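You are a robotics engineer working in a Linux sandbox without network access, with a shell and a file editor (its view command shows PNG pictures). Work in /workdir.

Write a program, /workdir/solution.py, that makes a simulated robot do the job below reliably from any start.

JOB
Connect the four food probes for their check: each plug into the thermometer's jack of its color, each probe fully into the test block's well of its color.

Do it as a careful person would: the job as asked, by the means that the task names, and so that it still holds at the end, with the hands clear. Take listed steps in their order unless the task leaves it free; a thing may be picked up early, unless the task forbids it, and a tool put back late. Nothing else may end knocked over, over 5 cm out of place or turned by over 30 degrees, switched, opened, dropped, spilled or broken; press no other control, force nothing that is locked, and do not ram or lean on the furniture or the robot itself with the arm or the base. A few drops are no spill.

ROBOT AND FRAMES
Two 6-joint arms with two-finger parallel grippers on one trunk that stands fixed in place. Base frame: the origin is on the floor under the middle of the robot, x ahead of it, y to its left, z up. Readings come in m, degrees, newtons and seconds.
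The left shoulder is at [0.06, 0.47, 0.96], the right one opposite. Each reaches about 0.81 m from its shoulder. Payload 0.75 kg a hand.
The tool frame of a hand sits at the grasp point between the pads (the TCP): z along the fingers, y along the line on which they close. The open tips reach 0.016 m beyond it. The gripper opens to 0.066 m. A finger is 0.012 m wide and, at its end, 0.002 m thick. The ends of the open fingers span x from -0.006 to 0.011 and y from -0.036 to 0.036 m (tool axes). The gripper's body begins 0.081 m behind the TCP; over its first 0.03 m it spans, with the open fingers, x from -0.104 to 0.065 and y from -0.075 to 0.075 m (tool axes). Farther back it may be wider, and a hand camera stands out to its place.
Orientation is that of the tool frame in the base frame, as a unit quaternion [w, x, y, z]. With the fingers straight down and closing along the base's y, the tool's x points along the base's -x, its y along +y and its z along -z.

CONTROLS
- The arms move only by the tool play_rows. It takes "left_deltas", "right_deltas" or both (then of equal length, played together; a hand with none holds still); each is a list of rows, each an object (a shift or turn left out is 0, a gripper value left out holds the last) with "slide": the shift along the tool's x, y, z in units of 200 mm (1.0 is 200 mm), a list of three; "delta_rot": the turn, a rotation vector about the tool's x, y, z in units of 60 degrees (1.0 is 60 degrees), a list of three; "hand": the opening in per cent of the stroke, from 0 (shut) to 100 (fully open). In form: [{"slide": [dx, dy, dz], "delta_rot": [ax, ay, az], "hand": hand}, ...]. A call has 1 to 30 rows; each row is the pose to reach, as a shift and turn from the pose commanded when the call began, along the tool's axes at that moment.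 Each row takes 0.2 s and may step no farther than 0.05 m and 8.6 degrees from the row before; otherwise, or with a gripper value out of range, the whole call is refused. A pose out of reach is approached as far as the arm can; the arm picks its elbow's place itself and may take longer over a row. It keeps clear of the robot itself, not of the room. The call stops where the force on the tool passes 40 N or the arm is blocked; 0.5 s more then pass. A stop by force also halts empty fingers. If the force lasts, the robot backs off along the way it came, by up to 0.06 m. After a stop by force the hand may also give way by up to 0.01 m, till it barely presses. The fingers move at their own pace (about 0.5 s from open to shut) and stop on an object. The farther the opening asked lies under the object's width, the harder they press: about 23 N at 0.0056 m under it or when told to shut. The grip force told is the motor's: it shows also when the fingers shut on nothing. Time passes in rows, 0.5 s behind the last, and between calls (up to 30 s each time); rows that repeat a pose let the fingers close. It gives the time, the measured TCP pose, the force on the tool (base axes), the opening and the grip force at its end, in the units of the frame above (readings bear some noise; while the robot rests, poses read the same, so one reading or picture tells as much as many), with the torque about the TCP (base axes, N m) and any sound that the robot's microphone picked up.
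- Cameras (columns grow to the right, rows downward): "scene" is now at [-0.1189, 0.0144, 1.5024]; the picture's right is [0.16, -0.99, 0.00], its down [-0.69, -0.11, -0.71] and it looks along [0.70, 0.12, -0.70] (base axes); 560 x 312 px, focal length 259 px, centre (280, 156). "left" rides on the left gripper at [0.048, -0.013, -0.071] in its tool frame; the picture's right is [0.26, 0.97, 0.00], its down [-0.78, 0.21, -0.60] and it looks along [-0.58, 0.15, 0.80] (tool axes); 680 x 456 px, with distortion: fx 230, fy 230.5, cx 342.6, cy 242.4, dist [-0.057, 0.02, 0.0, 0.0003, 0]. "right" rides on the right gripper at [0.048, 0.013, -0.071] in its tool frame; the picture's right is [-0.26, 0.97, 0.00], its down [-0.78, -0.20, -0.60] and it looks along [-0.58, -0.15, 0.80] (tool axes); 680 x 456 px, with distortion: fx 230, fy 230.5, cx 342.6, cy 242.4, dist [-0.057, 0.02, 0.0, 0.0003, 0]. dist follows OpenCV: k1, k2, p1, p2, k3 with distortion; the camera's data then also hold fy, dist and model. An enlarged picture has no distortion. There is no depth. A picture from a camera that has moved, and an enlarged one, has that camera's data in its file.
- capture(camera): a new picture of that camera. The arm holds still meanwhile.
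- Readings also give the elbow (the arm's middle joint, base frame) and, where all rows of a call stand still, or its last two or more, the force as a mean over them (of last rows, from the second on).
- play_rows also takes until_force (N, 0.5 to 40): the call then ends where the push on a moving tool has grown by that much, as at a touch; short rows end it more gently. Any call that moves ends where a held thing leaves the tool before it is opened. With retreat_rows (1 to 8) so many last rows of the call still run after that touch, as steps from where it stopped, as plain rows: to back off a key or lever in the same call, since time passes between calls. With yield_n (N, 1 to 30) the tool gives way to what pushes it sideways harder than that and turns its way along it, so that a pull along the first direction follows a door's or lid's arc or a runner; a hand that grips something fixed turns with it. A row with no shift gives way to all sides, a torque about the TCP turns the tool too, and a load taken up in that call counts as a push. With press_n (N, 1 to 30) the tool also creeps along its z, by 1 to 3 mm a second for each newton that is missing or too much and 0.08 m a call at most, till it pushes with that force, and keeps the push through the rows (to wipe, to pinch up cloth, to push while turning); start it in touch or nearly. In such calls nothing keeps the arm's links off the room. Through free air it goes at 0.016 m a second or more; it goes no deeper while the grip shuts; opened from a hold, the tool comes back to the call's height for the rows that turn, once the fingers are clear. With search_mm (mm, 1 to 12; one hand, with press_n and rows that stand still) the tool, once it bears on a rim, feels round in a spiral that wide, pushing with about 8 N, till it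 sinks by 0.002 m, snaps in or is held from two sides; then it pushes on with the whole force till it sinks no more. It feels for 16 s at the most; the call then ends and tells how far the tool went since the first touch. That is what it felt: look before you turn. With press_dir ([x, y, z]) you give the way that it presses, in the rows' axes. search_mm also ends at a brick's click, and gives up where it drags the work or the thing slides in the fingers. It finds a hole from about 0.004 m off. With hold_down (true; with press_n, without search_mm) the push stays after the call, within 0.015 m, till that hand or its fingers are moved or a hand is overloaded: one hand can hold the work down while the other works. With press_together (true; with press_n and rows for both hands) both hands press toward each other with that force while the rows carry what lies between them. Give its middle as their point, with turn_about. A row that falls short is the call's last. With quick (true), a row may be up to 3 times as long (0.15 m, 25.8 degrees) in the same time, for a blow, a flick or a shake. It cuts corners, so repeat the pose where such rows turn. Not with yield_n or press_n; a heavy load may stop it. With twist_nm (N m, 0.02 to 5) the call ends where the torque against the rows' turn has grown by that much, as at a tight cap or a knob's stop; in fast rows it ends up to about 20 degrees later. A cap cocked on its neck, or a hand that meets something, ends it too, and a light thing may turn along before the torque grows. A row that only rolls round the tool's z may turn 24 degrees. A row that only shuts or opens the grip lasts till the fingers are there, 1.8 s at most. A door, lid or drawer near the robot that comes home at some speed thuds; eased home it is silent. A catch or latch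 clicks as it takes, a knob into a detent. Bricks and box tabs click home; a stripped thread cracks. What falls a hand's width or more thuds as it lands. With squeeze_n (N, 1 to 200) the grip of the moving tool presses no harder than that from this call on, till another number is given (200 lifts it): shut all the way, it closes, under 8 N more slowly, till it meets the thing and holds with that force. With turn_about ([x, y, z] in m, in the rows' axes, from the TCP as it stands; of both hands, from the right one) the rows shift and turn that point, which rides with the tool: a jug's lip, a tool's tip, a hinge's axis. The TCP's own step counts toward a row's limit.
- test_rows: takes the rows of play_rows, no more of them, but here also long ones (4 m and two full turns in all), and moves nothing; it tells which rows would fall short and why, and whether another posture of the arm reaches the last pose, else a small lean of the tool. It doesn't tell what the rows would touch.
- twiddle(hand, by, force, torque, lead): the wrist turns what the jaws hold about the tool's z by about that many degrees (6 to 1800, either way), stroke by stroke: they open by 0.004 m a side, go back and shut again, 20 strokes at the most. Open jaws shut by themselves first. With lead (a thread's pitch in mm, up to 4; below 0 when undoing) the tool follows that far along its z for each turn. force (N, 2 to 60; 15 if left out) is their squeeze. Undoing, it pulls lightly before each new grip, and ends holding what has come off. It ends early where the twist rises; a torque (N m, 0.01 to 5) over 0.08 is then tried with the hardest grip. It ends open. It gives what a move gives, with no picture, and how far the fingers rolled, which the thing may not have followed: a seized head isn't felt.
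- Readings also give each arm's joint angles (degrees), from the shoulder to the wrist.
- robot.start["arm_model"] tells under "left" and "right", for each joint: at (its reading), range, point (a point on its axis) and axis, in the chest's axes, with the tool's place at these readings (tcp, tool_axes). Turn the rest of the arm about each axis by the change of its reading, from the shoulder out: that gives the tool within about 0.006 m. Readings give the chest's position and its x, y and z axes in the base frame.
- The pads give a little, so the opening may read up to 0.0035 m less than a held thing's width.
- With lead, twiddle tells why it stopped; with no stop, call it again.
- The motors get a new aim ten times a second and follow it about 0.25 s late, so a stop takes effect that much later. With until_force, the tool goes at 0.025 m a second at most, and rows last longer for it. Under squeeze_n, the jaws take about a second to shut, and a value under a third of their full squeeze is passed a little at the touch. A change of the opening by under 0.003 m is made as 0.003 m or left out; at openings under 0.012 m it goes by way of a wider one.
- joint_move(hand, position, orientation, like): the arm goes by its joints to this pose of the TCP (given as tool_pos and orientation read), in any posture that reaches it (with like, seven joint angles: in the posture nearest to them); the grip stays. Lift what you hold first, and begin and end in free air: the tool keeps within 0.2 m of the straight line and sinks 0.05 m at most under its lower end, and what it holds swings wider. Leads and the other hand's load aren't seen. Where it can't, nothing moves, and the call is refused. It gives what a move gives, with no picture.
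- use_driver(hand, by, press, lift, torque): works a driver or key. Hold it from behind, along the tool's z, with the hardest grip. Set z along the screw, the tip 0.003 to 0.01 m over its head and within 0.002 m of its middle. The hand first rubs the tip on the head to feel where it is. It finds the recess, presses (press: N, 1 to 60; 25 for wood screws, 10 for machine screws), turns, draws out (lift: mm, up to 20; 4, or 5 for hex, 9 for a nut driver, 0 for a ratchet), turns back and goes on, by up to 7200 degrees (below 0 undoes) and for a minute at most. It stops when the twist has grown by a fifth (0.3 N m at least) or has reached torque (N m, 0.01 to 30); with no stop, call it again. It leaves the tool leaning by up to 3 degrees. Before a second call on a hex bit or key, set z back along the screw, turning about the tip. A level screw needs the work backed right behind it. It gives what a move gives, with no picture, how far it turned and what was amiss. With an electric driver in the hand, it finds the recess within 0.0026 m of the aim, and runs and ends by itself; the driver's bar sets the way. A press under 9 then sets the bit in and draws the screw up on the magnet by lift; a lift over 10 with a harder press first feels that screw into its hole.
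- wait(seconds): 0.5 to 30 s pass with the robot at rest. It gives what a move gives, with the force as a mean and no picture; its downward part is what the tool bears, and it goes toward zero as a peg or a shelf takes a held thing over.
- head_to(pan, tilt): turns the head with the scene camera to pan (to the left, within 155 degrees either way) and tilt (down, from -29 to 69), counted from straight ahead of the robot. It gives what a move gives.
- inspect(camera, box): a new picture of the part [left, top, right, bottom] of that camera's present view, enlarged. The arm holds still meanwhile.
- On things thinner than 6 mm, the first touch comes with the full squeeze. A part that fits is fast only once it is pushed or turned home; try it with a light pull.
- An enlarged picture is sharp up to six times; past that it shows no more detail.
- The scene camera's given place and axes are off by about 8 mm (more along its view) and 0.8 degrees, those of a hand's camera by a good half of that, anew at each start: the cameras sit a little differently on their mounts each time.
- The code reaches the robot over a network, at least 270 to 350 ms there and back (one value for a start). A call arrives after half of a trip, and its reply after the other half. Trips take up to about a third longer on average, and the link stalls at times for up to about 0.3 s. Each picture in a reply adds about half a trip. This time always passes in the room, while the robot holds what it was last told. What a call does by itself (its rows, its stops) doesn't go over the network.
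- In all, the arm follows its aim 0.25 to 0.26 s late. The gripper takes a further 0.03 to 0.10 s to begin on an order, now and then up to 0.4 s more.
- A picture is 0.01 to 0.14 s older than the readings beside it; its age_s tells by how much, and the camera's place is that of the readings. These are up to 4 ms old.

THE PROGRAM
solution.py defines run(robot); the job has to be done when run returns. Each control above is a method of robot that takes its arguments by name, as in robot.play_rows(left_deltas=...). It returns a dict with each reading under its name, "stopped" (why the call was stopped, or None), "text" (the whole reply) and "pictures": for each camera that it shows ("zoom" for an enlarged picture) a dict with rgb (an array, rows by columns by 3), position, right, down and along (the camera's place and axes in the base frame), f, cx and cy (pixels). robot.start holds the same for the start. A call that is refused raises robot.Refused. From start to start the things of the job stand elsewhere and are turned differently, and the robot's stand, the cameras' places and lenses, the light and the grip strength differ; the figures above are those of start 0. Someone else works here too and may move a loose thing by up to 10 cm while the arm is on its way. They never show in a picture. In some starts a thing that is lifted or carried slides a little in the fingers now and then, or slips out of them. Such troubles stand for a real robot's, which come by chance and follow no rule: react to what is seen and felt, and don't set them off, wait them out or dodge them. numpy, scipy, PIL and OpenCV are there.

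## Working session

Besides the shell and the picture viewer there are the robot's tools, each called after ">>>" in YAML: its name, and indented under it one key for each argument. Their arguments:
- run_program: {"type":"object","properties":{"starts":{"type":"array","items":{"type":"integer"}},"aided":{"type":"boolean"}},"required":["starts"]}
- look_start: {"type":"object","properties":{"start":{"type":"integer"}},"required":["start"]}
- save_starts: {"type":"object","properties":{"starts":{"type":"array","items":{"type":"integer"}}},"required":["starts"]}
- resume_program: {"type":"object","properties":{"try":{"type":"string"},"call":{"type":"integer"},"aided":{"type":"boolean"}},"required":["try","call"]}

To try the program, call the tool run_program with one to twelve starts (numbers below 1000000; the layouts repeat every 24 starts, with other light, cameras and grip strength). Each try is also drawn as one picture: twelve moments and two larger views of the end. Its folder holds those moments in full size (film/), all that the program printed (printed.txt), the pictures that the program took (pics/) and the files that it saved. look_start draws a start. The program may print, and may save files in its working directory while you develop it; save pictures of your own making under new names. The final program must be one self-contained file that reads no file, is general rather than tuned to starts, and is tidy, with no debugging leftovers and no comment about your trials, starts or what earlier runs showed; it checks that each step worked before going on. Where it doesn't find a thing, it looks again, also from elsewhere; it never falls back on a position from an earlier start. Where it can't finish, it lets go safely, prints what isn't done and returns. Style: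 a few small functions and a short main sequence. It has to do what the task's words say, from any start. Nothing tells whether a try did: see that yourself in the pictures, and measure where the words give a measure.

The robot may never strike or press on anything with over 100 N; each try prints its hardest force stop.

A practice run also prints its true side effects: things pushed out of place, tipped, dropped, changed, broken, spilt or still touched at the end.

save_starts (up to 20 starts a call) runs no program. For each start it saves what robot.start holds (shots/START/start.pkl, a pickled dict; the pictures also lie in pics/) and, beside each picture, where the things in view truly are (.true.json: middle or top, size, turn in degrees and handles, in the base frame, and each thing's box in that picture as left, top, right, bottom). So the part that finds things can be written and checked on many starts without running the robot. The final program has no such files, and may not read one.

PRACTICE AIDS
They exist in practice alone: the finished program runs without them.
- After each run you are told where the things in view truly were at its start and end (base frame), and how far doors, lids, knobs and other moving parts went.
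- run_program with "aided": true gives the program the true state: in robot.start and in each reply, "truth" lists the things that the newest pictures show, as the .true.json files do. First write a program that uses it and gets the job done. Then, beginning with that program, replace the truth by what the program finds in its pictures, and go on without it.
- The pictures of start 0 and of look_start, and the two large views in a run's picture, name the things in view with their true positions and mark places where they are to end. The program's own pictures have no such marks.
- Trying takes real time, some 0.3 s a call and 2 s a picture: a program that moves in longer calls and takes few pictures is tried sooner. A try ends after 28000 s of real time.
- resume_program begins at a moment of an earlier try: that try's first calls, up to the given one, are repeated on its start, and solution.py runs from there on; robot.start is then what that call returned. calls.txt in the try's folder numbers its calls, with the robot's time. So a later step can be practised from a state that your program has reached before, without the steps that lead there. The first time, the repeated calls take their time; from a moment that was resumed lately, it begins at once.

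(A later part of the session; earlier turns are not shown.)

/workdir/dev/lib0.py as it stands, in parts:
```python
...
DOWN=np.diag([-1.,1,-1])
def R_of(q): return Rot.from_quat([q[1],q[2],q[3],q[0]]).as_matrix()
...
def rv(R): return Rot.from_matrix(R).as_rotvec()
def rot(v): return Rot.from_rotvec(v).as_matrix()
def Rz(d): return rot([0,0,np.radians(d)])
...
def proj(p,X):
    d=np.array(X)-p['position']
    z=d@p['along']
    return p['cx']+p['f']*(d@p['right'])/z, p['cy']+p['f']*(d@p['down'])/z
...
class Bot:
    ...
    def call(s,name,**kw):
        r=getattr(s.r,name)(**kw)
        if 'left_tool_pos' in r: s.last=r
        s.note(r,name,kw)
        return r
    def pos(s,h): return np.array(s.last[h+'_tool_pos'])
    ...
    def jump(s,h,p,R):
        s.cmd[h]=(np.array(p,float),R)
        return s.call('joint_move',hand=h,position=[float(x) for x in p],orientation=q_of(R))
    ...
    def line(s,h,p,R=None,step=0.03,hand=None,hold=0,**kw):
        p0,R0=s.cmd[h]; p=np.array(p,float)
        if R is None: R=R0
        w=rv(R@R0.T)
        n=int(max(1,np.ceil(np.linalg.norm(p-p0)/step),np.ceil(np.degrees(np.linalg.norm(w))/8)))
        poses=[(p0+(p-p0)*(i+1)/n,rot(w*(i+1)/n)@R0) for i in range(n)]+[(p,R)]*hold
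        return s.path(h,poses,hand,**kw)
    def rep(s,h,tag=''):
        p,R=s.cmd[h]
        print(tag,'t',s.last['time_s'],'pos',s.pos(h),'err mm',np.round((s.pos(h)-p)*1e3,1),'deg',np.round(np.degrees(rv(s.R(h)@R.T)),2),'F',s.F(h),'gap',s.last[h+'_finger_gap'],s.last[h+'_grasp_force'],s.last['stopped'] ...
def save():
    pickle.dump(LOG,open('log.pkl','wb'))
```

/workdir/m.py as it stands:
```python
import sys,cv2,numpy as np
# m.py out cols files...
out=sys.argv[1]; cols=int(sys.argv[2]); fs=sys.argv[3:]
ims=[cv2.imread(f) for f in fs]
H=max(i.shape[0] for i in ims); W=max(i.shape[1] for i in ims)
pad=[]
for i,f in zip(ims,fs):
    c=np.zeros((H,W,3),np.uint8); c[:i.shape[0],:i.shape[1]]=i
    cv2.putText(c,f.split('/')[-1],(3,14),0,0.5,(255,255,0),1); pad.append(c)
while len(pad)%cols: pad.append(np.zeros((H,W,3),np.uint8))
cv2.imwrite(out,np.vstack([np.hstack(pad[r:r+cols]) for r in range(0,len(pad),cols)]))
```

```bash
cd /workdir; cat > dev/kin.py <<'E'
IDX=[0,1,3,4,5,6]
class Kin:
    def __init__(s,m,chest):
        s.at=np.radians(np.array(m['at'])[IDX]); s.pt=np.array(m['point'])[IDX]+chest; s.ax=np.array(m['axis'])[IDX]
        s.ax/=np.linalg.norm(s.ax,axis=1)[:,None]
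        s.p=np.array(m['tcp'])+chest; s.R=Rot.from_matrix(np.array(m['tool_axes']).T).as_matrix()
    def fk(s,q):
        R=np.eye(3); t=np.zeros(3); A=[];P=[]
        for a,p,d in zip(s.ax,s.pt,q-s.at):
            A.append(R@a); P.append(R@p+t)
            Ri=rot(a*d); t=R@(p-Ri@p)+t; R=R@Ri
        p=R@s.p+t
        J=np.array([np.r_[np.cross(a,p-o),a] for a,o in zip(A,P)]).T
        return p,R@s.R,J
    def ik(s,p,R,q):
        q=q.copy()
        for _ in range(20):
            p1,R1,J=s.fk(q); e=np.r_[p-p1,rv(R@R1.T)]
            q+=np.linalg.solve(J,e)
            if np.abs(e).max()<1e-7: break
        return q
E
cat > an1.py <<'E'
exec(open('dev/lib0.py').read()); exec(open('dev/kin.py').read())
L=pickle.load(open('runs/005_start0/log.pkl','rb'))
k=Kin(L[0][2]['arm_model']['left'],np.array([0,0,0.96]))
np.set_printoptions(precision=2)
for name,kw,r,cmd in L[1:]:
    if 'left_tool_pos' not in r: continue
    q=np.radians(np.array(r['left_joint angles'])[IDX]); p,R,J=k.fk(q)
    qm=k.ik(np.array(r['left_tool_pos']),R_of(r['left_orientation']),q)
    qc=k.ik(*cmd['left'],q)
    tau=J.T@np.r_[r['left_ft_force'],r['left_wrist_torque']]
    print(name[:4],r['time_s'],'q',np.degrees(q),'q-qc',np.degrees(q-qc),'tau',tau,'fkerr',(p-r['left_tool_pos'])*1e3)
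E
python3 an1.py
```

```text
join 1.4 q [37.3 17.8 77.3  0.  85.5 37.3] q-qc [ 0.06  0.28 -0.03 -0.03  0.32  0.1 ] tau [-0.17 -0.64 -0.55 -0.07 -0.03  0.02] fkerr [0.08 0.33 0.14]
play 3.0 q [37.3 19.2 84.9  0.  76.2 37.2] q-qc [ 0.06  0.06  0.31 -0.03 -0.11  0.  ] tau [ 0.05 -0.37 -0.16  0.07  0.12  0.03] fkerr [ 0.13 -0.28  0.01]
play 4.6 q [37.3 19.5 85.   0.  76.1 37.2] q-qc [ 0.13  0.21  0.65 -0.03 -0.29  0.08] tau [ 0.11 -0.29  0.07  0.03  0.27  0.  ] fkerr [-0.12 -0.17 -0.23]
play 5.7 q [37.3 19.6 85.   0.  76.1 37.1] q-qc [ 0.21  0.16  0.88 -0.03 -0.37  0.06] tau [-0.17 -0.49  0.31 -0.05  0.48  0.06] fkerr [-0.14 -0.26 -0.51]
play 6.7 q [37.2 19.7 85.   0.  76.1 37. ] q-qc [ 0.19  0.11  1.11 -0.03 -0.46  0.03] tau [0.21 0.57 1.33 0.09 0.71 0.01] fkerr [-0.29 -0.13 -0.18]
play 7.8 q [37.2 19.8 84.9  0.  76.1 37. ] q-qc [ 0.26  0.06  1.25 -0.03 -0.54  0.11] tau [ 0.01  0.55  1.59  0.01  0.85 -0.02] fkerr [-0.12 -0.2   0.04]
play 8.9 q [37.  20.1 84.3  0.  76.3 36.8] q-qc [ 0.22  0.05  1.12 -0.03 -0.5   0.06] tau [-0.15  0.66  1.75 -0.11  0.9  -0.01] fkerr [ 0.1  -0.64  0.33]
play 10.1 q [36.8 20.6 83.6  0.  76.7 36.6] q-qc [ 0.17  0.24  0.9  -0.03 -0.27  0.01] tau [ 0.18  0.49  1.55  0.11  0.85 -0.01] fkerr [-0.19 -0.29 -0.34]
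play 11.8 q [36.7 20.7 83.4  0.  76.9 36.6] q-qc [-0.01  0.5   0.46 -0.03  0.01 -0.06] tau [ 0.15 -0.08  0.38  0.06  0.22  0.02] fkerr [0.27 0.3  0.09]
play 12.9 q [36.7 20.8 83.4  0.  76.9 36.6] q-qc [-0.08  0.75  0.22 -0.03  0.1  -0.14] tau [ 0.31  0.03 -0.41  0.17 -0.25 -0.  ] fkerr [ 0.15  0.31 -0.6 ]
play 14.0 q [36.8 20.8 83.4  0.  76.9 36.6] q-qc [-0.06  0.9  -0.02 -0.03  0.18 -0.21] tau [-0.09 -0.51 -1.12 -0.05 -0.57 -0.03] fkerr [-0.12 -0.41 -0.4 ]
play 15.1 q [36.8 20.8 83.7  0.  76.9 36.7] q-qc [-0.14  1.06  0.05 -0.03  0.26 -0.19] tau [ 0.14 -0.09 -0.89  0.06 -0.52 -0.02] fkerr [-0.37 -0.15 -0.3 ]
play 16.3 q [36.8 20.7 83.9  0.  76.8 36.8] q-qc [-0.29  1.26 -0.22 -0.03  0.33 -0.24] tau [ 0.04 -0.55 -1.32 -0.   -0.66 -0.02] fkerr [0.16 0.1  0.58]
play 17.4 q [37.  20.7 84.5  0.  76.6 36.9] q-qc [-0.24  1.56 -0.09 -0.03  0.29 -0.3 ] tau [-0.11 -0.08 -1.43 -0.04 -0.92 -0.03] fkerr [0.16 0.37 0.38]
play 19.1 q [37.  20.7 84.6  0.  76.5 36.9] q-qc [-0.14  1.68 -0.16 -0.03  0.25 -0.2 ] tau [ 0.41 -0.18 -1.48  0.16 -0.91 -0.01] fkerr [0.35 0.26 0.18]
play 20.2 q [37.  20.7 85.   0.  76.4 36.9] q-qc [-0.04  1.79  0.06 -0.03  0.21 -0.09] tau [-0.25 -0.28 -1.78 -0.12 -1.11 -0.03] fkerr [-0.03  0.42 -0.51]
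play 21.3 q [37.  20.6 85.   0.  76.3 36.9] q-qc [ 0.06  1.81 -0.11 -0.03  0.17  0.01] tau [-0.05 -0.06 -1.72  0.01 -1.2   0.03] fkerr [0.48 0.19 0.16]
play 22.4 q [37.  20.6 85.   0.  76.3 36.9] q-qc [ 0.17  1.92 -0.28 -0.03  0.23  0.11] tau [ 0.38 -0.44 -1.91  0.18 -1.18 -0.  ] fkerr [0.58 0.09 0.06]
play 23.5 q [36.8 20.4 85.4  0.  76.3 36.7] q-qc [ 0.17  1.95 -0.23 -0.03  0.35  0.12] tau [ 0.5   0.26 -1.42  0.23 -1.1  -0.02] fkerr [ 0.3   0.26 -0.27]
play 24.6 q [36.7 20.2 85.8  0.  76.1 36.5] q-qc [ 0.28  1.97 -0.17 -0.03  0.26  0.13] tau [-0.29 -0.04 -1.62 -0.16 -1.09 -0.01] fkerr [-0.1   0.09 -0.52]
play 26.3 q [36.6 20.1 85.8  0.  76.1 36.5] q-qc [ 0.08  1.76  0.   -0.03  0.2   0.02] tau [-0.35 -0.11 -1.34 -0.09 -0.88  0.03] fkerr [0.29 0.19 0.25]
play 27.4 q [36.6 20.1 85.8  0.  76.1 36.5] q-qc [-0.03  1.65  0.17 -0.03  0.15 -0.08] tau [-0.3   0.02 -0.61 -0.16 -0.44 -0.02] fkerr [0.39 0.09 0.05]
play 28.6 q [36.6 20.1 85.8  0.  76.1 36.5] q-qc [-0.13  1.53  0.34 -0.03  0.09 -0.18] tau [ 0.25  0.32 -0.22  0.07 -0.29 -0.02] fkerr [ 0.29  0.19 -0.15]
play 29.7 q [36.7 20.  85.8  0.  76.1 36.6] q-qc [-0.13  1.32  0.52 -0.03  0.03 -0.19] tau [ 0.14  0.57 -0.14  0.08 -0.39  0.01] fkerr [-0.14 -0.35  0.22]
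play 30.8 q [36.9 20.  85.7  0.  76.1 36.8] q-qc [-0.14  1.09  0.76 -0.03 -0.09 -0.19] tau [ 0.31  0.48  0.92  0.13  0.41 -0.02] fkerr [-0.07 -0.28  0.11]
play 31.9 q [37.1 20.  85.2  0.  76.2 37. ] q-qc [-0.14  0.86  0.61 -0.03 -0.11 -0.2 ] tau [-0.01  0.51  1.25 -0.04  0.62 -0.02] fkerr [-0.03 -0.57  0.4 ]
play 33.5 q [37.1 20.  85.2  0.  76.4 37. ] q-qc [-0.14  0.91  0.74 -0.03 -0.09 -0.2 ] tau [-0.47  0.36  1.08 -0.22  0.53 -0.02] fkerr [-0.09  0.05  0.12]
play 34.6 q [37.1 20.  85.1  0.  76.5 37. ] q-qc [-0.14  0.96  0.77 -0.03 -0.16 -0.2 ] tau [ 0.28  0.51  1.04  0.11  0.44 -0.01] fkerr [ 0.32 -0.23  0.42]
play 35.6 q [37.1 20.  85.1  0.  76.6 37. ] q-qc [-0.14  1.    0.89 -0.03 -0.23 -0.2 ] tau [-0.17  0.48  0.99 -0.08  0.43  0.01] fkerr [ 0.04 -0.02 -0.07]
play 36.7 q [37.1 20.  84.9  0.  76.9 37. ] q-qc [-0.14  1.05  0.82 -0.03 -0.1  -0.2 ] tau [-0.01  0.78  1.15 -0.03  0.4  -0.02] fkerr [ 0.08  0.13 -0.15]
play 37.8 q [37.1 20.  84.6  0.  77.2 37. ] q-qc [-0.14  1.13  0.78 -0.03 -0.15 -0.2 ] tau [-0.33  0.35  0.55 -0.09  0.16  0.02] fkerr [ 0.6  -0.01  0.17]
play 38.9 q [37.1 20.  84.4  0.  77.6 37. ] q-qc [-0.14  1.22  0.84 -0.03 -0.1  -0.2 ] tau [-0.35  0.18  0.32 -0.12  0.05  0.01] fkerr [0.26 0.35 0.01]
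play 40.5 q [37.1 20.  84.4  0.  77.6 37. ] q-qc [-0.14  1.18  0.71 -0.03  0.08 -0.2 ] tau [ 0.32  0.49  0.62  0.16  0.18 -0.02] fkerr [ 0.06  0.45 -0.39]
play 41.5 q [37.2 20.  84.3  0.  77.6 37. ] q-qc [-0.04  1.13  0.48 -0.03  0.25 -0.2 ] tau [-0.07  0.71  0.92 -0.04  0.36 -0.03] fkerr [-0.13 -0.46 -0.09]
play 42.6 q [37.2 20.  84.3  0.  77.4 37. ] q-qc [-0.04  1.09  0.35 -0.03  0.22 -0.2 ] tau [ 0.15  0.05 -0.25  0.06 -0.13 -0.01] fkerr [-0.17 -0.48 -0.32]
play 43.7 q [37.2 20.  84.3  0.  77.2 37. ] q-qc [-0.04  1.05  0.22 -0.03  0.2  -0.2 ] tau [ 0.34 -0.34 -0.73  0.11 -0.32 -0.03] fkerr [-0.02 -0.6  -0.33]
play 44.7 q [37.2 19.9 84.4  0.  76.9 37. ] q-qc [-0.04  0.86  0.07 -0.03  0.24 -0.2 ] tau [-0.21 -0.84 -1.2  -0.09 -0.4  -0.01] fkerr [-0.15 -0.46  0.42]
play 45.9 q [37.2 19.9 84.4  0.  76.7 37. ] q-qc [-0.04  0.76 -0.19 -0.03  0.39 -0.2 ] tau [-0.29 -0.44 -0.8  -0.12 -0.33 -0.  ] fkerr [ 0.   -0.58  0.5 ]
play 49.1 q [37.2 20.  84.8  0.  76.4 37.1] q-qc [-0.04  0.86  0.21 -0.03  0.09 -0.1 ] tau [-0.44  0.02 -0.05 -0.18 -0.03  0.01] fkerr [-0.01  0.17 -0.09]
play 51.9 q [37.1 19.9 85.   0.  76.3 37. ] q-qc [-0.04  0.88  0.24 -0.03  0.05 -0.1 ] tau [-0.08 -0.14 -0.34 -0.08 -0.18 -0.02] fkerr [0.29 0.04 0.18]
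play 54.6 q [37.  19.9 85.2  0.  76.2 36.9] q-qc [-0.04  0.99  0.26 -0.03  0.01 -0.09] tau [ 0.07  0.01 -0.64  0.05 -0.44 -0.01] fkerr [-0.14 -0.07  0.27]
play 57.2 q [37.  19.9 85.2  0.  76.4 36.9] q-qc [-0.04  1.04  0.39 -0.03  0.04 -0.09] tau [-0.37  0.03 -0.26 -0.12 -0.2   0.02] fkerr [ 0.1   0.25 -0.01]
play 59.9 q [37.2 19.9 85.   0.  76.4 37.1] q-qc [-0.04  0.76  0.41 -0.03  0.09 -0.1 ] tau [ 0.21 -0.25 -0.24  0.09 -0.01 -0.  ] fkerr [0.34 0.13 0.18]
play 62.6 q [37.2 19.9 85.   0.  76.3 37.1] q-qc [-0.04  0.76  0.41 -0.03 -0.01 -0.1 ] tau [0.38 0.3  0.39 0.16 0.16 0.02] fkerr [0.52 0.02 0.28]
play 65.4 q [37.1 19.9 85.1  0.  76.3 37. ] q-qc [-0.04  0.88  0.34 -0.03  0.05 -0.1 ] tau [-0.2   0.31  0.45 -0.06  0.17  0.02] fkerr [ 0.1  -0.27  0.38]
play 68.2 q [37.  19.9 85.3  0.  76.3 37. ] q-qc [-0.04  0.99  0.36 -0.03  0.11  0.01] tau [-0.2  -0.55 -0.93 -0.1  -0.34 -0.01] fkerr [-0.21  0.33 -0.12]
play 71.1 q [37.1 19.9 85.4  0.  76.3 36.9] q-qc [ 0.06  1.04  0.59 -0.03 -0.06 -0.09] tau [ 0.11  0.42 -0.05  0.02 -0.25 -0.01] fkerr [-0.06 -0.49 -0.11]
play 73.8 q [37.3 19.9 84.9  0.  76.5 37.2] q-qc [ 0.06  0.76  0.31 -0.03  0.19  0.  ] tau [0.26 0.15 0.39 0.12 0.18 0.02] fkerr [-0.42 -0.36 -0.21]
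```

```bash
cd /workdir/runs/005_start0/pics; python3 /workdir/m.py /workdir/pics/a.png 2 004_left.png 071_scene.png
```

```text
(no output)
```

View /workdir/pics/a.png

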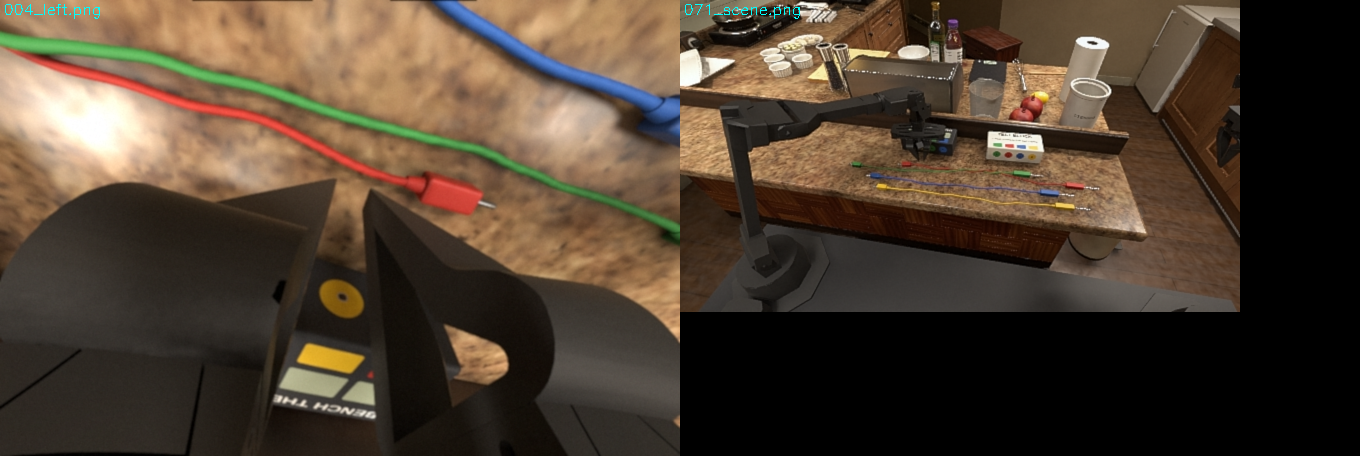

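```bash
cd /workdir; cat > dev/e2.py <<'E'
def zoom(b,h,X,w=57):
    p=b.call('capture',camera=h)['pictures'][h]
    u,v=proj(p,X)
    return b.call('inspect',camera=h,box=[u-w,v-w*.67,u+w,v+w*.67])
def run(robot):
    b=Bot(robot)
    for h,n,box,ofs in (('left','yellow plug','bench thermometer',0.018),('right','yellow probe','test block',-0.054)):
        c=np.array(b.truth[n]['centre']); ends=np.array(b.truth['yellow lead']['corners'])
        e=ends[np.argmin(np.linalg.norm(ends-c,axis=1))]; d=c-e; d[2]=0; d/=np.linalg.norm(d)
        yaw=np.degrees(np.arctan2(d[1],d[0])); R=Rz(yaw)@DOWN
        g=e+d*(0.022 if h=='left' else 0.035); g[2]=0.917
        B=np.array(b.truth[box]['centre'])
        b.jump(h,B+[-0.11,0,0.03],DOWN); zoom(b,h,B+[-0.03,0,0.01],110)
        b.jump(h,g+[0,0,0.06],R); b.rep(h,'above')
        zoom(b,h,c,80)
        b.line(h,g+[0,0,0.035],hand=50); b.rep(h,'near')
        zoom(b,h,c,100)
        b.line(h,g+[0,0,-0.01],step=0.004,until_force=3); b.rep(h,'touch'); print(b.last['text'])
        b.cmd[h]=(b.pos(h),R)
        zoom(b,h,c,100)
        b.line(h,b.pos(h)+[0,0,0.003],hand=0,hold=3); b.rep(h,'grip')
        zoom(b,h,c,100)
        b.line(h,b.cmd[h][0]+[0,0,0.04]); b.rep(h,'lift')
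        zoom(b,h,b.pos(h)+0.01*d,100)
        hole=B+Rz(b.truth[box]['yaw']+90)@[-0.039,ofs,0]
        L=0.027 if h=='left' else 0.07
        R=Rz(b.truth[box]['yaw']+90)@DOWN
        b.line(h,hole+[-L-0.03,0,0.02],R); b.rep(h,'pre')
        zoom(b,h,b.pos(h)+[0.02,0,-0.01],130)
        b.line(h,hole+[-L-0.01,0,0.014],R); b.rep(h,'pre')
        zoom(b,h,b.pos(h)+[0.02,0,-0.01],130)
        zoom(b,h,b.pos(h)+[L,0,-0.01],57)
        zoom(b,'scene',hole,46)
    save()
E
cat dev/lib0.py dev/e2.py > solution.py
```

```text
(no output)
```

>>> run_program:
  starts: [0]
  aided: true

```text
start 0: the program ran to its end; ended at 54 s after 56 calls; force stops 0; side effects: probe yellow plug is still touched; probe yellow tip is still touched; picture: runs/006_start0/film.png
truly, at the start (base frame, m): yellow lead middle [0.309, 0.043, 0.913]; yellow plug middle [0.301, 0.293, 0.916], turned -69.0 degrees; yellow probe middle [0.32, -0.233, 0.917], turned -148.0 degrees; blue lead middle [0.347, 0.079, 0.913]; blue plug middle [0.337, 0.329, 0.916], turned -79.0 degrees; blue probe middle [0.359, -0.197, 0.917], turned -151.0 degrees; red lead middle [0.405, 0.003, 0.913]; red plug middle [0.398, 0.252, 0.916], turned -42.0 degrees; red probe middle [0.397, -0.271, 0.917], turned -102.0 degrees; green lead middle [0.393, 0.153, 0.914]; green plug middle [0.371, 0.402, 0.916], turned -119.0 degrees; green probe middle [0.419, -0.121, 0.917], turned -85.0 degrees; bench thermometer middle [0.5, 0.2, 0.938], turned -91.0 degrees; test block middle [0.511, -0.074, 0.938], turned -87.0 degrees; measuring jug middle [0.675, 0.04, 0.982], turned 20.0 degrees
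truly, at the end (base frame, m): yellow lead middle [0.311, 0.04, 0.924]; yellow plug middle [0.421, 0.222, 0.941], turned -141.0 degrees; yellow probe middle [0.403, -0.136, 0.939], turned 26.0 degrees; blue lead middle [0.347, 0.079, 0.913]; blue plug middle [0.337, 0.329, 0.916], turned -79.0 degrees; blue probe middle [0.359, -0.197, 0.917], turned -151.0 degrees; red lead middle [0.405, 0.003, 0.913]; red plug middle [0.398, 0.252, 0.916], turned -42.0 degrees; red probe middle [0.397, -0.271, 0.917], turned -102.0 degrees; green lead middle [0.393, 0.153, 0.914]; green plug middle [0.371, 0.402, 0.916], turned -119.0 degrees; green probe middle [0.419, -0.121, 0.917], turned -85.0 degrees; bench thermometer middle [0.5, 0.2, 0.938], turned -91.0 degrees; test block middle [0.511, -0.074, 0.938], turned -87.0 degrees; pomegranate middle [0.65, -0.095, 0.954], turned -90.0 degrees; measuring jug middle [0.675, 0.04, 0.982], turned 20.0 degrees
m [-2.9  2.1 -2.4] deg [0.65 0.97 0.  ] F [-1.   0.6  0.1] gap 0.012 23.1 None
lift t 16.7 pos [0.2974 0.2936 0.9629] err mm [-3.   1.5 -6.2] deg [ 1.13  1.46 -0.16] F [ 0.5 -0.6 -2.7] gap 0.012 23.2 None
pre t 21.1 pos [0.4007 0.221  0.9556] err mm [-3.6  2.3 -2.4] deg [0.35 0.68 0.2 ] F [-3.8  2.6 -0.1] gap 0.012 23.0 None
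pre t 23.4 pos [0.4211 0.2204 0.9494] err mm [-3.2  1.7 -2.6] deg [0.24 0.69 0.08] F [-3.9  2.2 -1. ] gap 0.012 22.7 None
above t 32.2 pos [ 0.3198 -0.227   0.9687] err mm [-0.3  0.9 -8.3] deg [-0.92  1.03  0.38] F [3.1 2.5 0.1] gap 0.0659 0.2 None
near t 34.5 pos [ 0.3191 -0.2279  0.9516] err mm [-1.   0.  -0.4] deg [-0.26  0.4   0.21] F [0.7 1.  1.8] gap 0.033 0.1 None
touch t 38.2 pos [ 0.3196 -0.2283  0.9269] err mm [-0.5 -0.4 19.9] deg [-0.09  0.24  0.05] F [-0.7 -0.5  3.2] gap 0.0328 0.0 stopped in row 9 (right hand): the force on the tool changed by as much as was asked; the commanded pose now lies on the row's line, as far along as the tool got
time_s: 38.2
left_tool_pos: [0.4218, 0.2202, 0.9502]
left_orientation: [-0.007, 0.008, 1.0, 0.004]
left_ft_force: [-0.9, -0.5, -0.3]
left_wrist_torque: [0.02, 0.02, 0.01]
left_finger_gap: 0.012
left_grasp_force: 23.2
left_joint angles: [34.6, 18.7, 0.0, 85.9, 0.1, 76.4, 33.6]
left_elbow: [0.1849, 0.3839, 1.2252]
right_tool_pos: [0.3196, -0.2283, 0.9269]
right_orientation: [-0.001, 0.685, 0.728, -0.002]
right_ft_force: [-0.7, -0.5, 3.2]
right_wrist_torque: [0.09, -0.22, 0.01]
right_finger_gap: 0.0328
right_grasp_force: 0.0
right_joint angles: [42.9, 4.7, 0.0, 110.4, 0.1, 65.1, 129.3]
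right_elbow: [0.122, -0.413, 1.2538]
right joints allow a turn about the tool's z of: [40.0, -300.0]
chest position: [-0.0001, 0.0003, 0.9601]
chest axes: [[1.0, 0.0, 0.0001], [0.0, 1.0, 0.0], [-0.0001, 0.0, 1.0]]
head pan, tilt: [9.3, 44.5]
stopped in row 9 (right hand): the force on the tool changed by as much as was asked; the commanded pose now lies on the row's line, as far along as the tool got
grip t 41.0 pos [ 0.3182 -0.23    0.9272] err mm [-1.4 -1.7 -2.7] deg [-0.75  0.71 -0.11] F [ 0.  -1.1  0. ] gap 0.0131 22.4 None
lift t 43.4 pos [ 0.3174 -0.2308  0.9609] err mm [-2.2 -2.5 -9. ] deg [-1.5   1.41 -0.03] F [ 0.1  0.  -3.6] gap 0.0131 23.5 None
pre t 47.8 pos [ 0.3742 -0.1329  0.956 ] err mm [-0.7 -2.9 -2. ] deg [-0.82  0.78 -0.48] F [-3.5 -3.7 -0.5] gap 0.0131 22.7 None
pre t 50.2 pos [ 0.3926 -0.1314  0.9492] err mm [-2.3 -1.4 -2.8] deg [-0.94  0.89 -0.36] F [-4.2 -4.6 -1.3] gap 0.0131 23.3 None
```

```bash
cd /workdir/runs/006_start0/pics; ls *.png | tr '\n' ' '; Z=($(ls *zoom.png)); python3 /workdir/m.py /workdir/pics/a.png 3 ${Z[@]:1:9};  python3 /workdir/m.py /workdir/pics/b.png 3 ${Z[@]:11:9}; grep -E "^(above|near|touch|grip)" ../printed.txt | cut -c1-150
```

```text
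000_left.png 000_right.png 000_scene.png 002_left.png 003_zoom.png 005_left.png 007_zoom.png 009_left.png 010_zoom.png 013_left.png 014_zoom.png 016_left.png 017_zoom.png 020_left.png 021_zoom.png 023_left.png 024_zoom.png 027_left.png 028_zoom.png 029_left.png 030_zoom.png 031_scene.png 032_zoom.png 034_right.png 035_zoom.png 038_right.png 039_zoom.png 041_right.png 042_zoom.png 045_right.png 046_zoom.png 048_right.png 049_zoom.png 052_right.png 053_zoom.png 055_right.png 056_zoom.png 059_right.png 060_zoom.png 061_right.png 062_zoom.png 063_scene.png 064_zoom.png above t 5.0 pos [0.3004 0.2915 0.9711] err mm [-0.6 -0.5 -5.9] deg [ 0.65  0.97 -0.16] F [ 3.1 -2.8  0.8] gap 0.0659 0.0 None
near t 7.7 pos [0.3001 0.2918 0.9509] err mm [-0.9 -0.2 -1.1] deg [ 0.    0.   -0.16] F [-0.3 -0.6  1.9] gap 0.033 0.1 None
touch t 11.6 pos [0.3004 0.2921 0.9261] err mm [-0.6  0.1 19.1] deg [0.08 0.08 0.  ] F [-1.1  0.1  3.5] gap 0.0326 0.1 stopped in row 9 (left hand): t
grip t 14.4 pos [0.2975 0.2942 0.9267] err mm [-2.9  2.1 -2.4] deg [0.65 0.97 0.  ] F [-1.   0.6  0.1] gap 0.012 23.1 None
above t 32.2 pos [ 0.3198 -0.227   0.9687] err mm [-0.3  0.9 -8.3] deg [-0.92  1.03  0.38] F [3.1 2.5 0.1] gap 0.0659 0.2 None
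near t 34.5 pos [ 0.3191 -0.2279  0.9516] err mm [-1.   0.  -0.4] deg [-0.26  0.4   0.21] F [0.7 1.  1.8] gap 0.033 0.1 None
touch t 38.2 pos [ 0.3196 -0.2283  0.9269] err mm [-0.5 -0.4 19.9] deg [-0.09  0.24  0.05] F [-0.7 -0.5  3.2] gap 0.0328 0.0 stopped in row 9 (right h
grip t 41.0 pos [ 0.3182 -0.23    0.9272] err mm [-1.4 -1.7 -2.7] deg [-0.75  0.71 -0.11] F [ 0.  -1.1  0. ] gap 0.0131 22.4 None
```

View /workdir/pics/a.png

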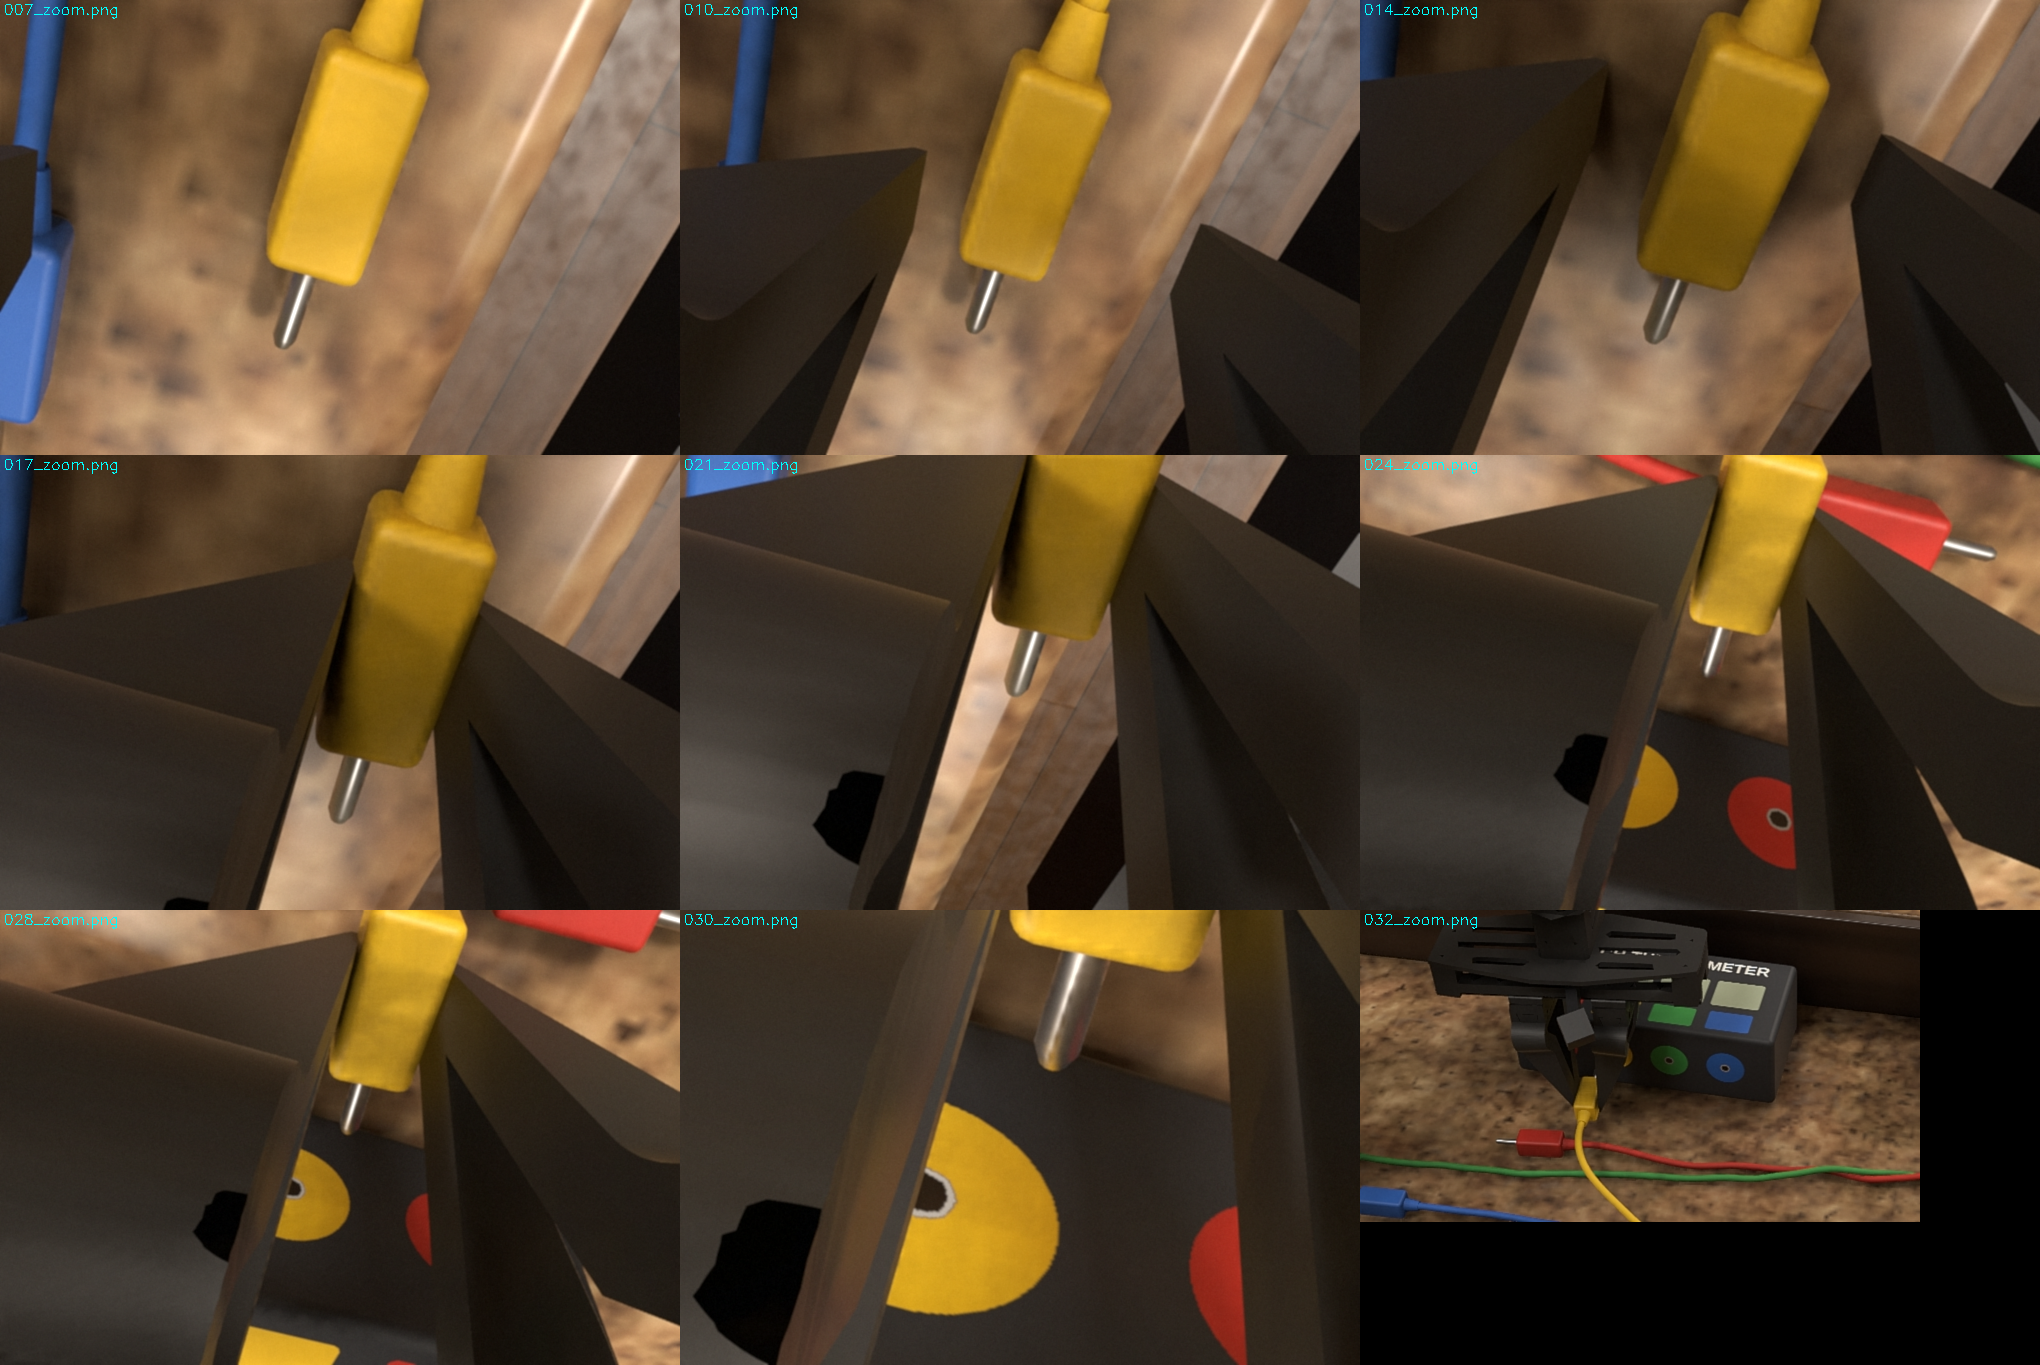

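View /workdir/pics/b.png

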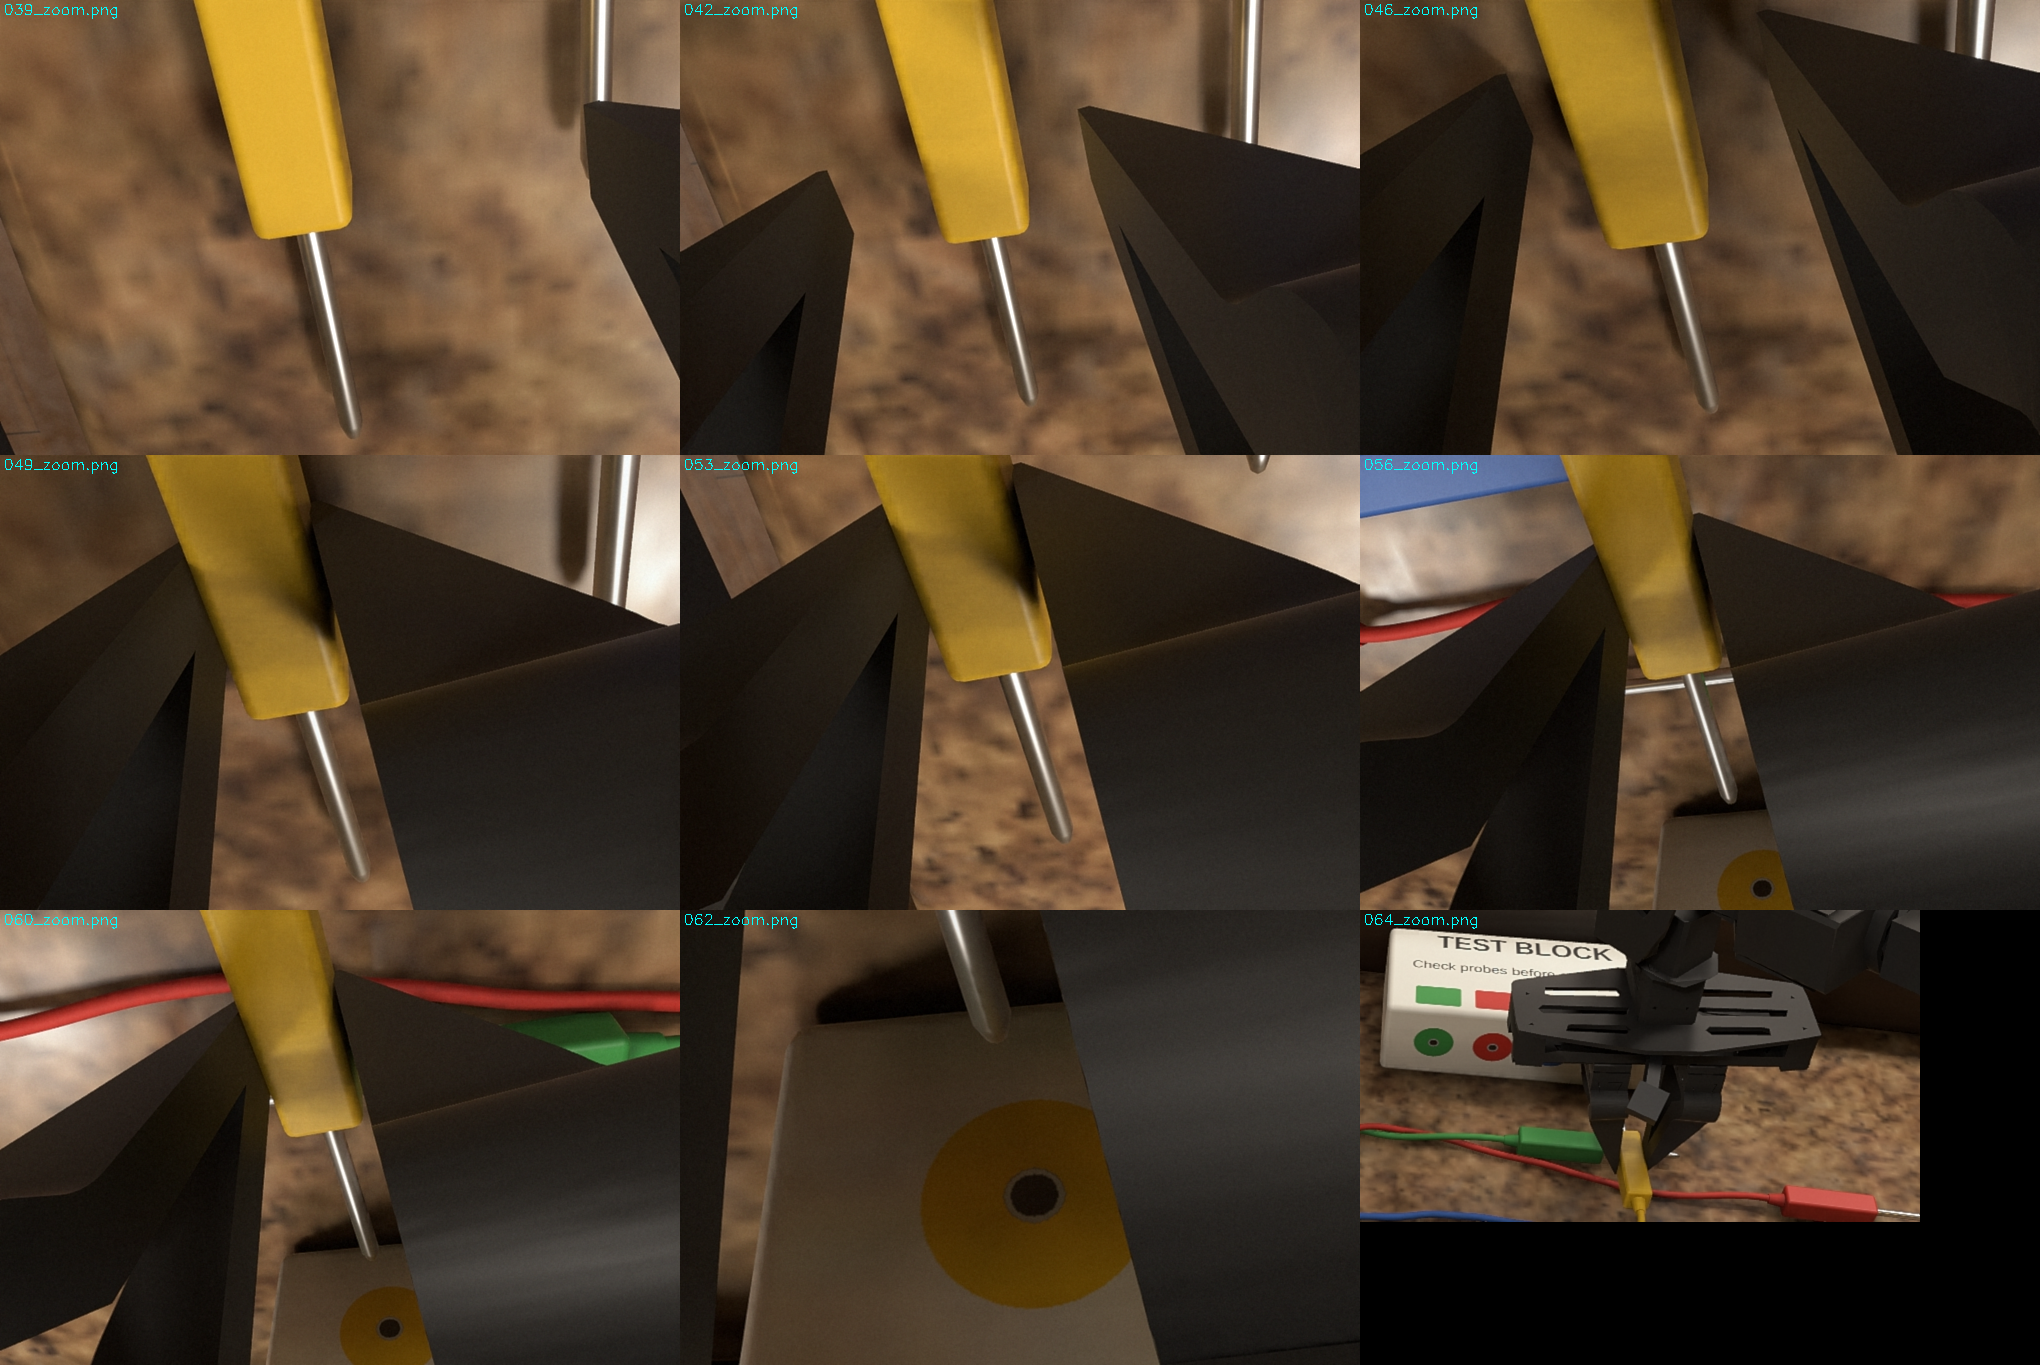

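```bash
cd /workdir; cat > an2.py <<'E'
import cv2,numpy as np,pickle,json
# colour of parts in start pictures
for s in range(0,24):
    d=pickle.load(open(f'shots/{s}/start.pkl','rb'))
    out=[]
    for cam in ('left','right'):
        rgb=d['pictures'][cam]['rgb']; hsv=cv2.cvtColor(rgb.astype(np.float32)/255,cv2.COLOR_RGB2HSV)
        T=json.load(open(f'shots/{s}/pics/000_{cam}.true.json'))['things']
        for t in T:
            if t['name'] in ('yellow plug','red plug','yellow probe','red probe') and ('plug' in t['name'])==(cam=='left'):
                l,tp,r,b=t['box']; c=hsv[tp:b,l:r].reshape(-1,3).copy()
                if len(c)<50: continue
                c[:,0]=(c[:,0]+60)%360-60
                m=((c[:,0]>37) if 'yellow' in t['name'] else (c[:,0]<13))&(c[:,1]>.5)&(c[:,2]>.25)
                if m.sum()<20: continue
                bg=c[~m]
                out.append(f"{t['name'][0]}{cam[0]} {np.median(c[m,0]):.0f}/{np.median(c[m,1]):.2f} bg {np.median(bg[:,0]):.0f}/{np.median(bg[:,1]):.2f}")
    print(s,' | '.join(out))
ims=[]
for f in ('017','030','053','062'):
    bgr=cv2.imread(f'runs/006_start0/pics/{f}_zoom.png'); hsv=cv2.cvtColor(cv2.GaussianBlur(bgr,(0,0),1).astype(np.float32)/255,cv2.COLOR_BGR2HSV)
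    ims.append(np.vstack([np.clip((hsv[...,0]-15)/40,0,1),hsv[...,1]])*255)
cv2.imwrite('pics/a.png',cv2.resize(np.hstack(ims),None,fx=.55,fy=.55,interpolation=cv2.INTER_AREA))
E
python3 an2.py
```

```text
0 yl 47/0.68 bg 30/0.50 | rl 6/0.73 bg 25/0.50 | yr 47/0.67 bg 29/0.50 | rr 6/0.72 bg 28/0.49
1 yl 44/0.73 bg 30/0.51 | rl 5/0.74 bg 27/0.52 | yr 45/0.65 bg 29/0.58 | rr 9/0.75 bg 27/0.47
2 yl 41/0.77 bg 28/0.55 | rl 5/0.76 bg 25/0.55 | yr 47/0.65 bg 30/0.43 | rr 6/0.69 bg 32/0.24
3 yl 46/0.67 bg 31/0.45 | rl 5/0.68 bg 27/0.45 | yr 44/0.60 bg 29/0.45 | rr 6/0.68 bg 27/0.37Traceback (most recent call last):
  File "/workdir/an2.py", line 11, in <module>
    l,tp,r,b=t['box']; c=hsv[tp:b,l:r].reshape(-1,3).copy()
             ~^^^^^^^
KeyError: 'box'
```

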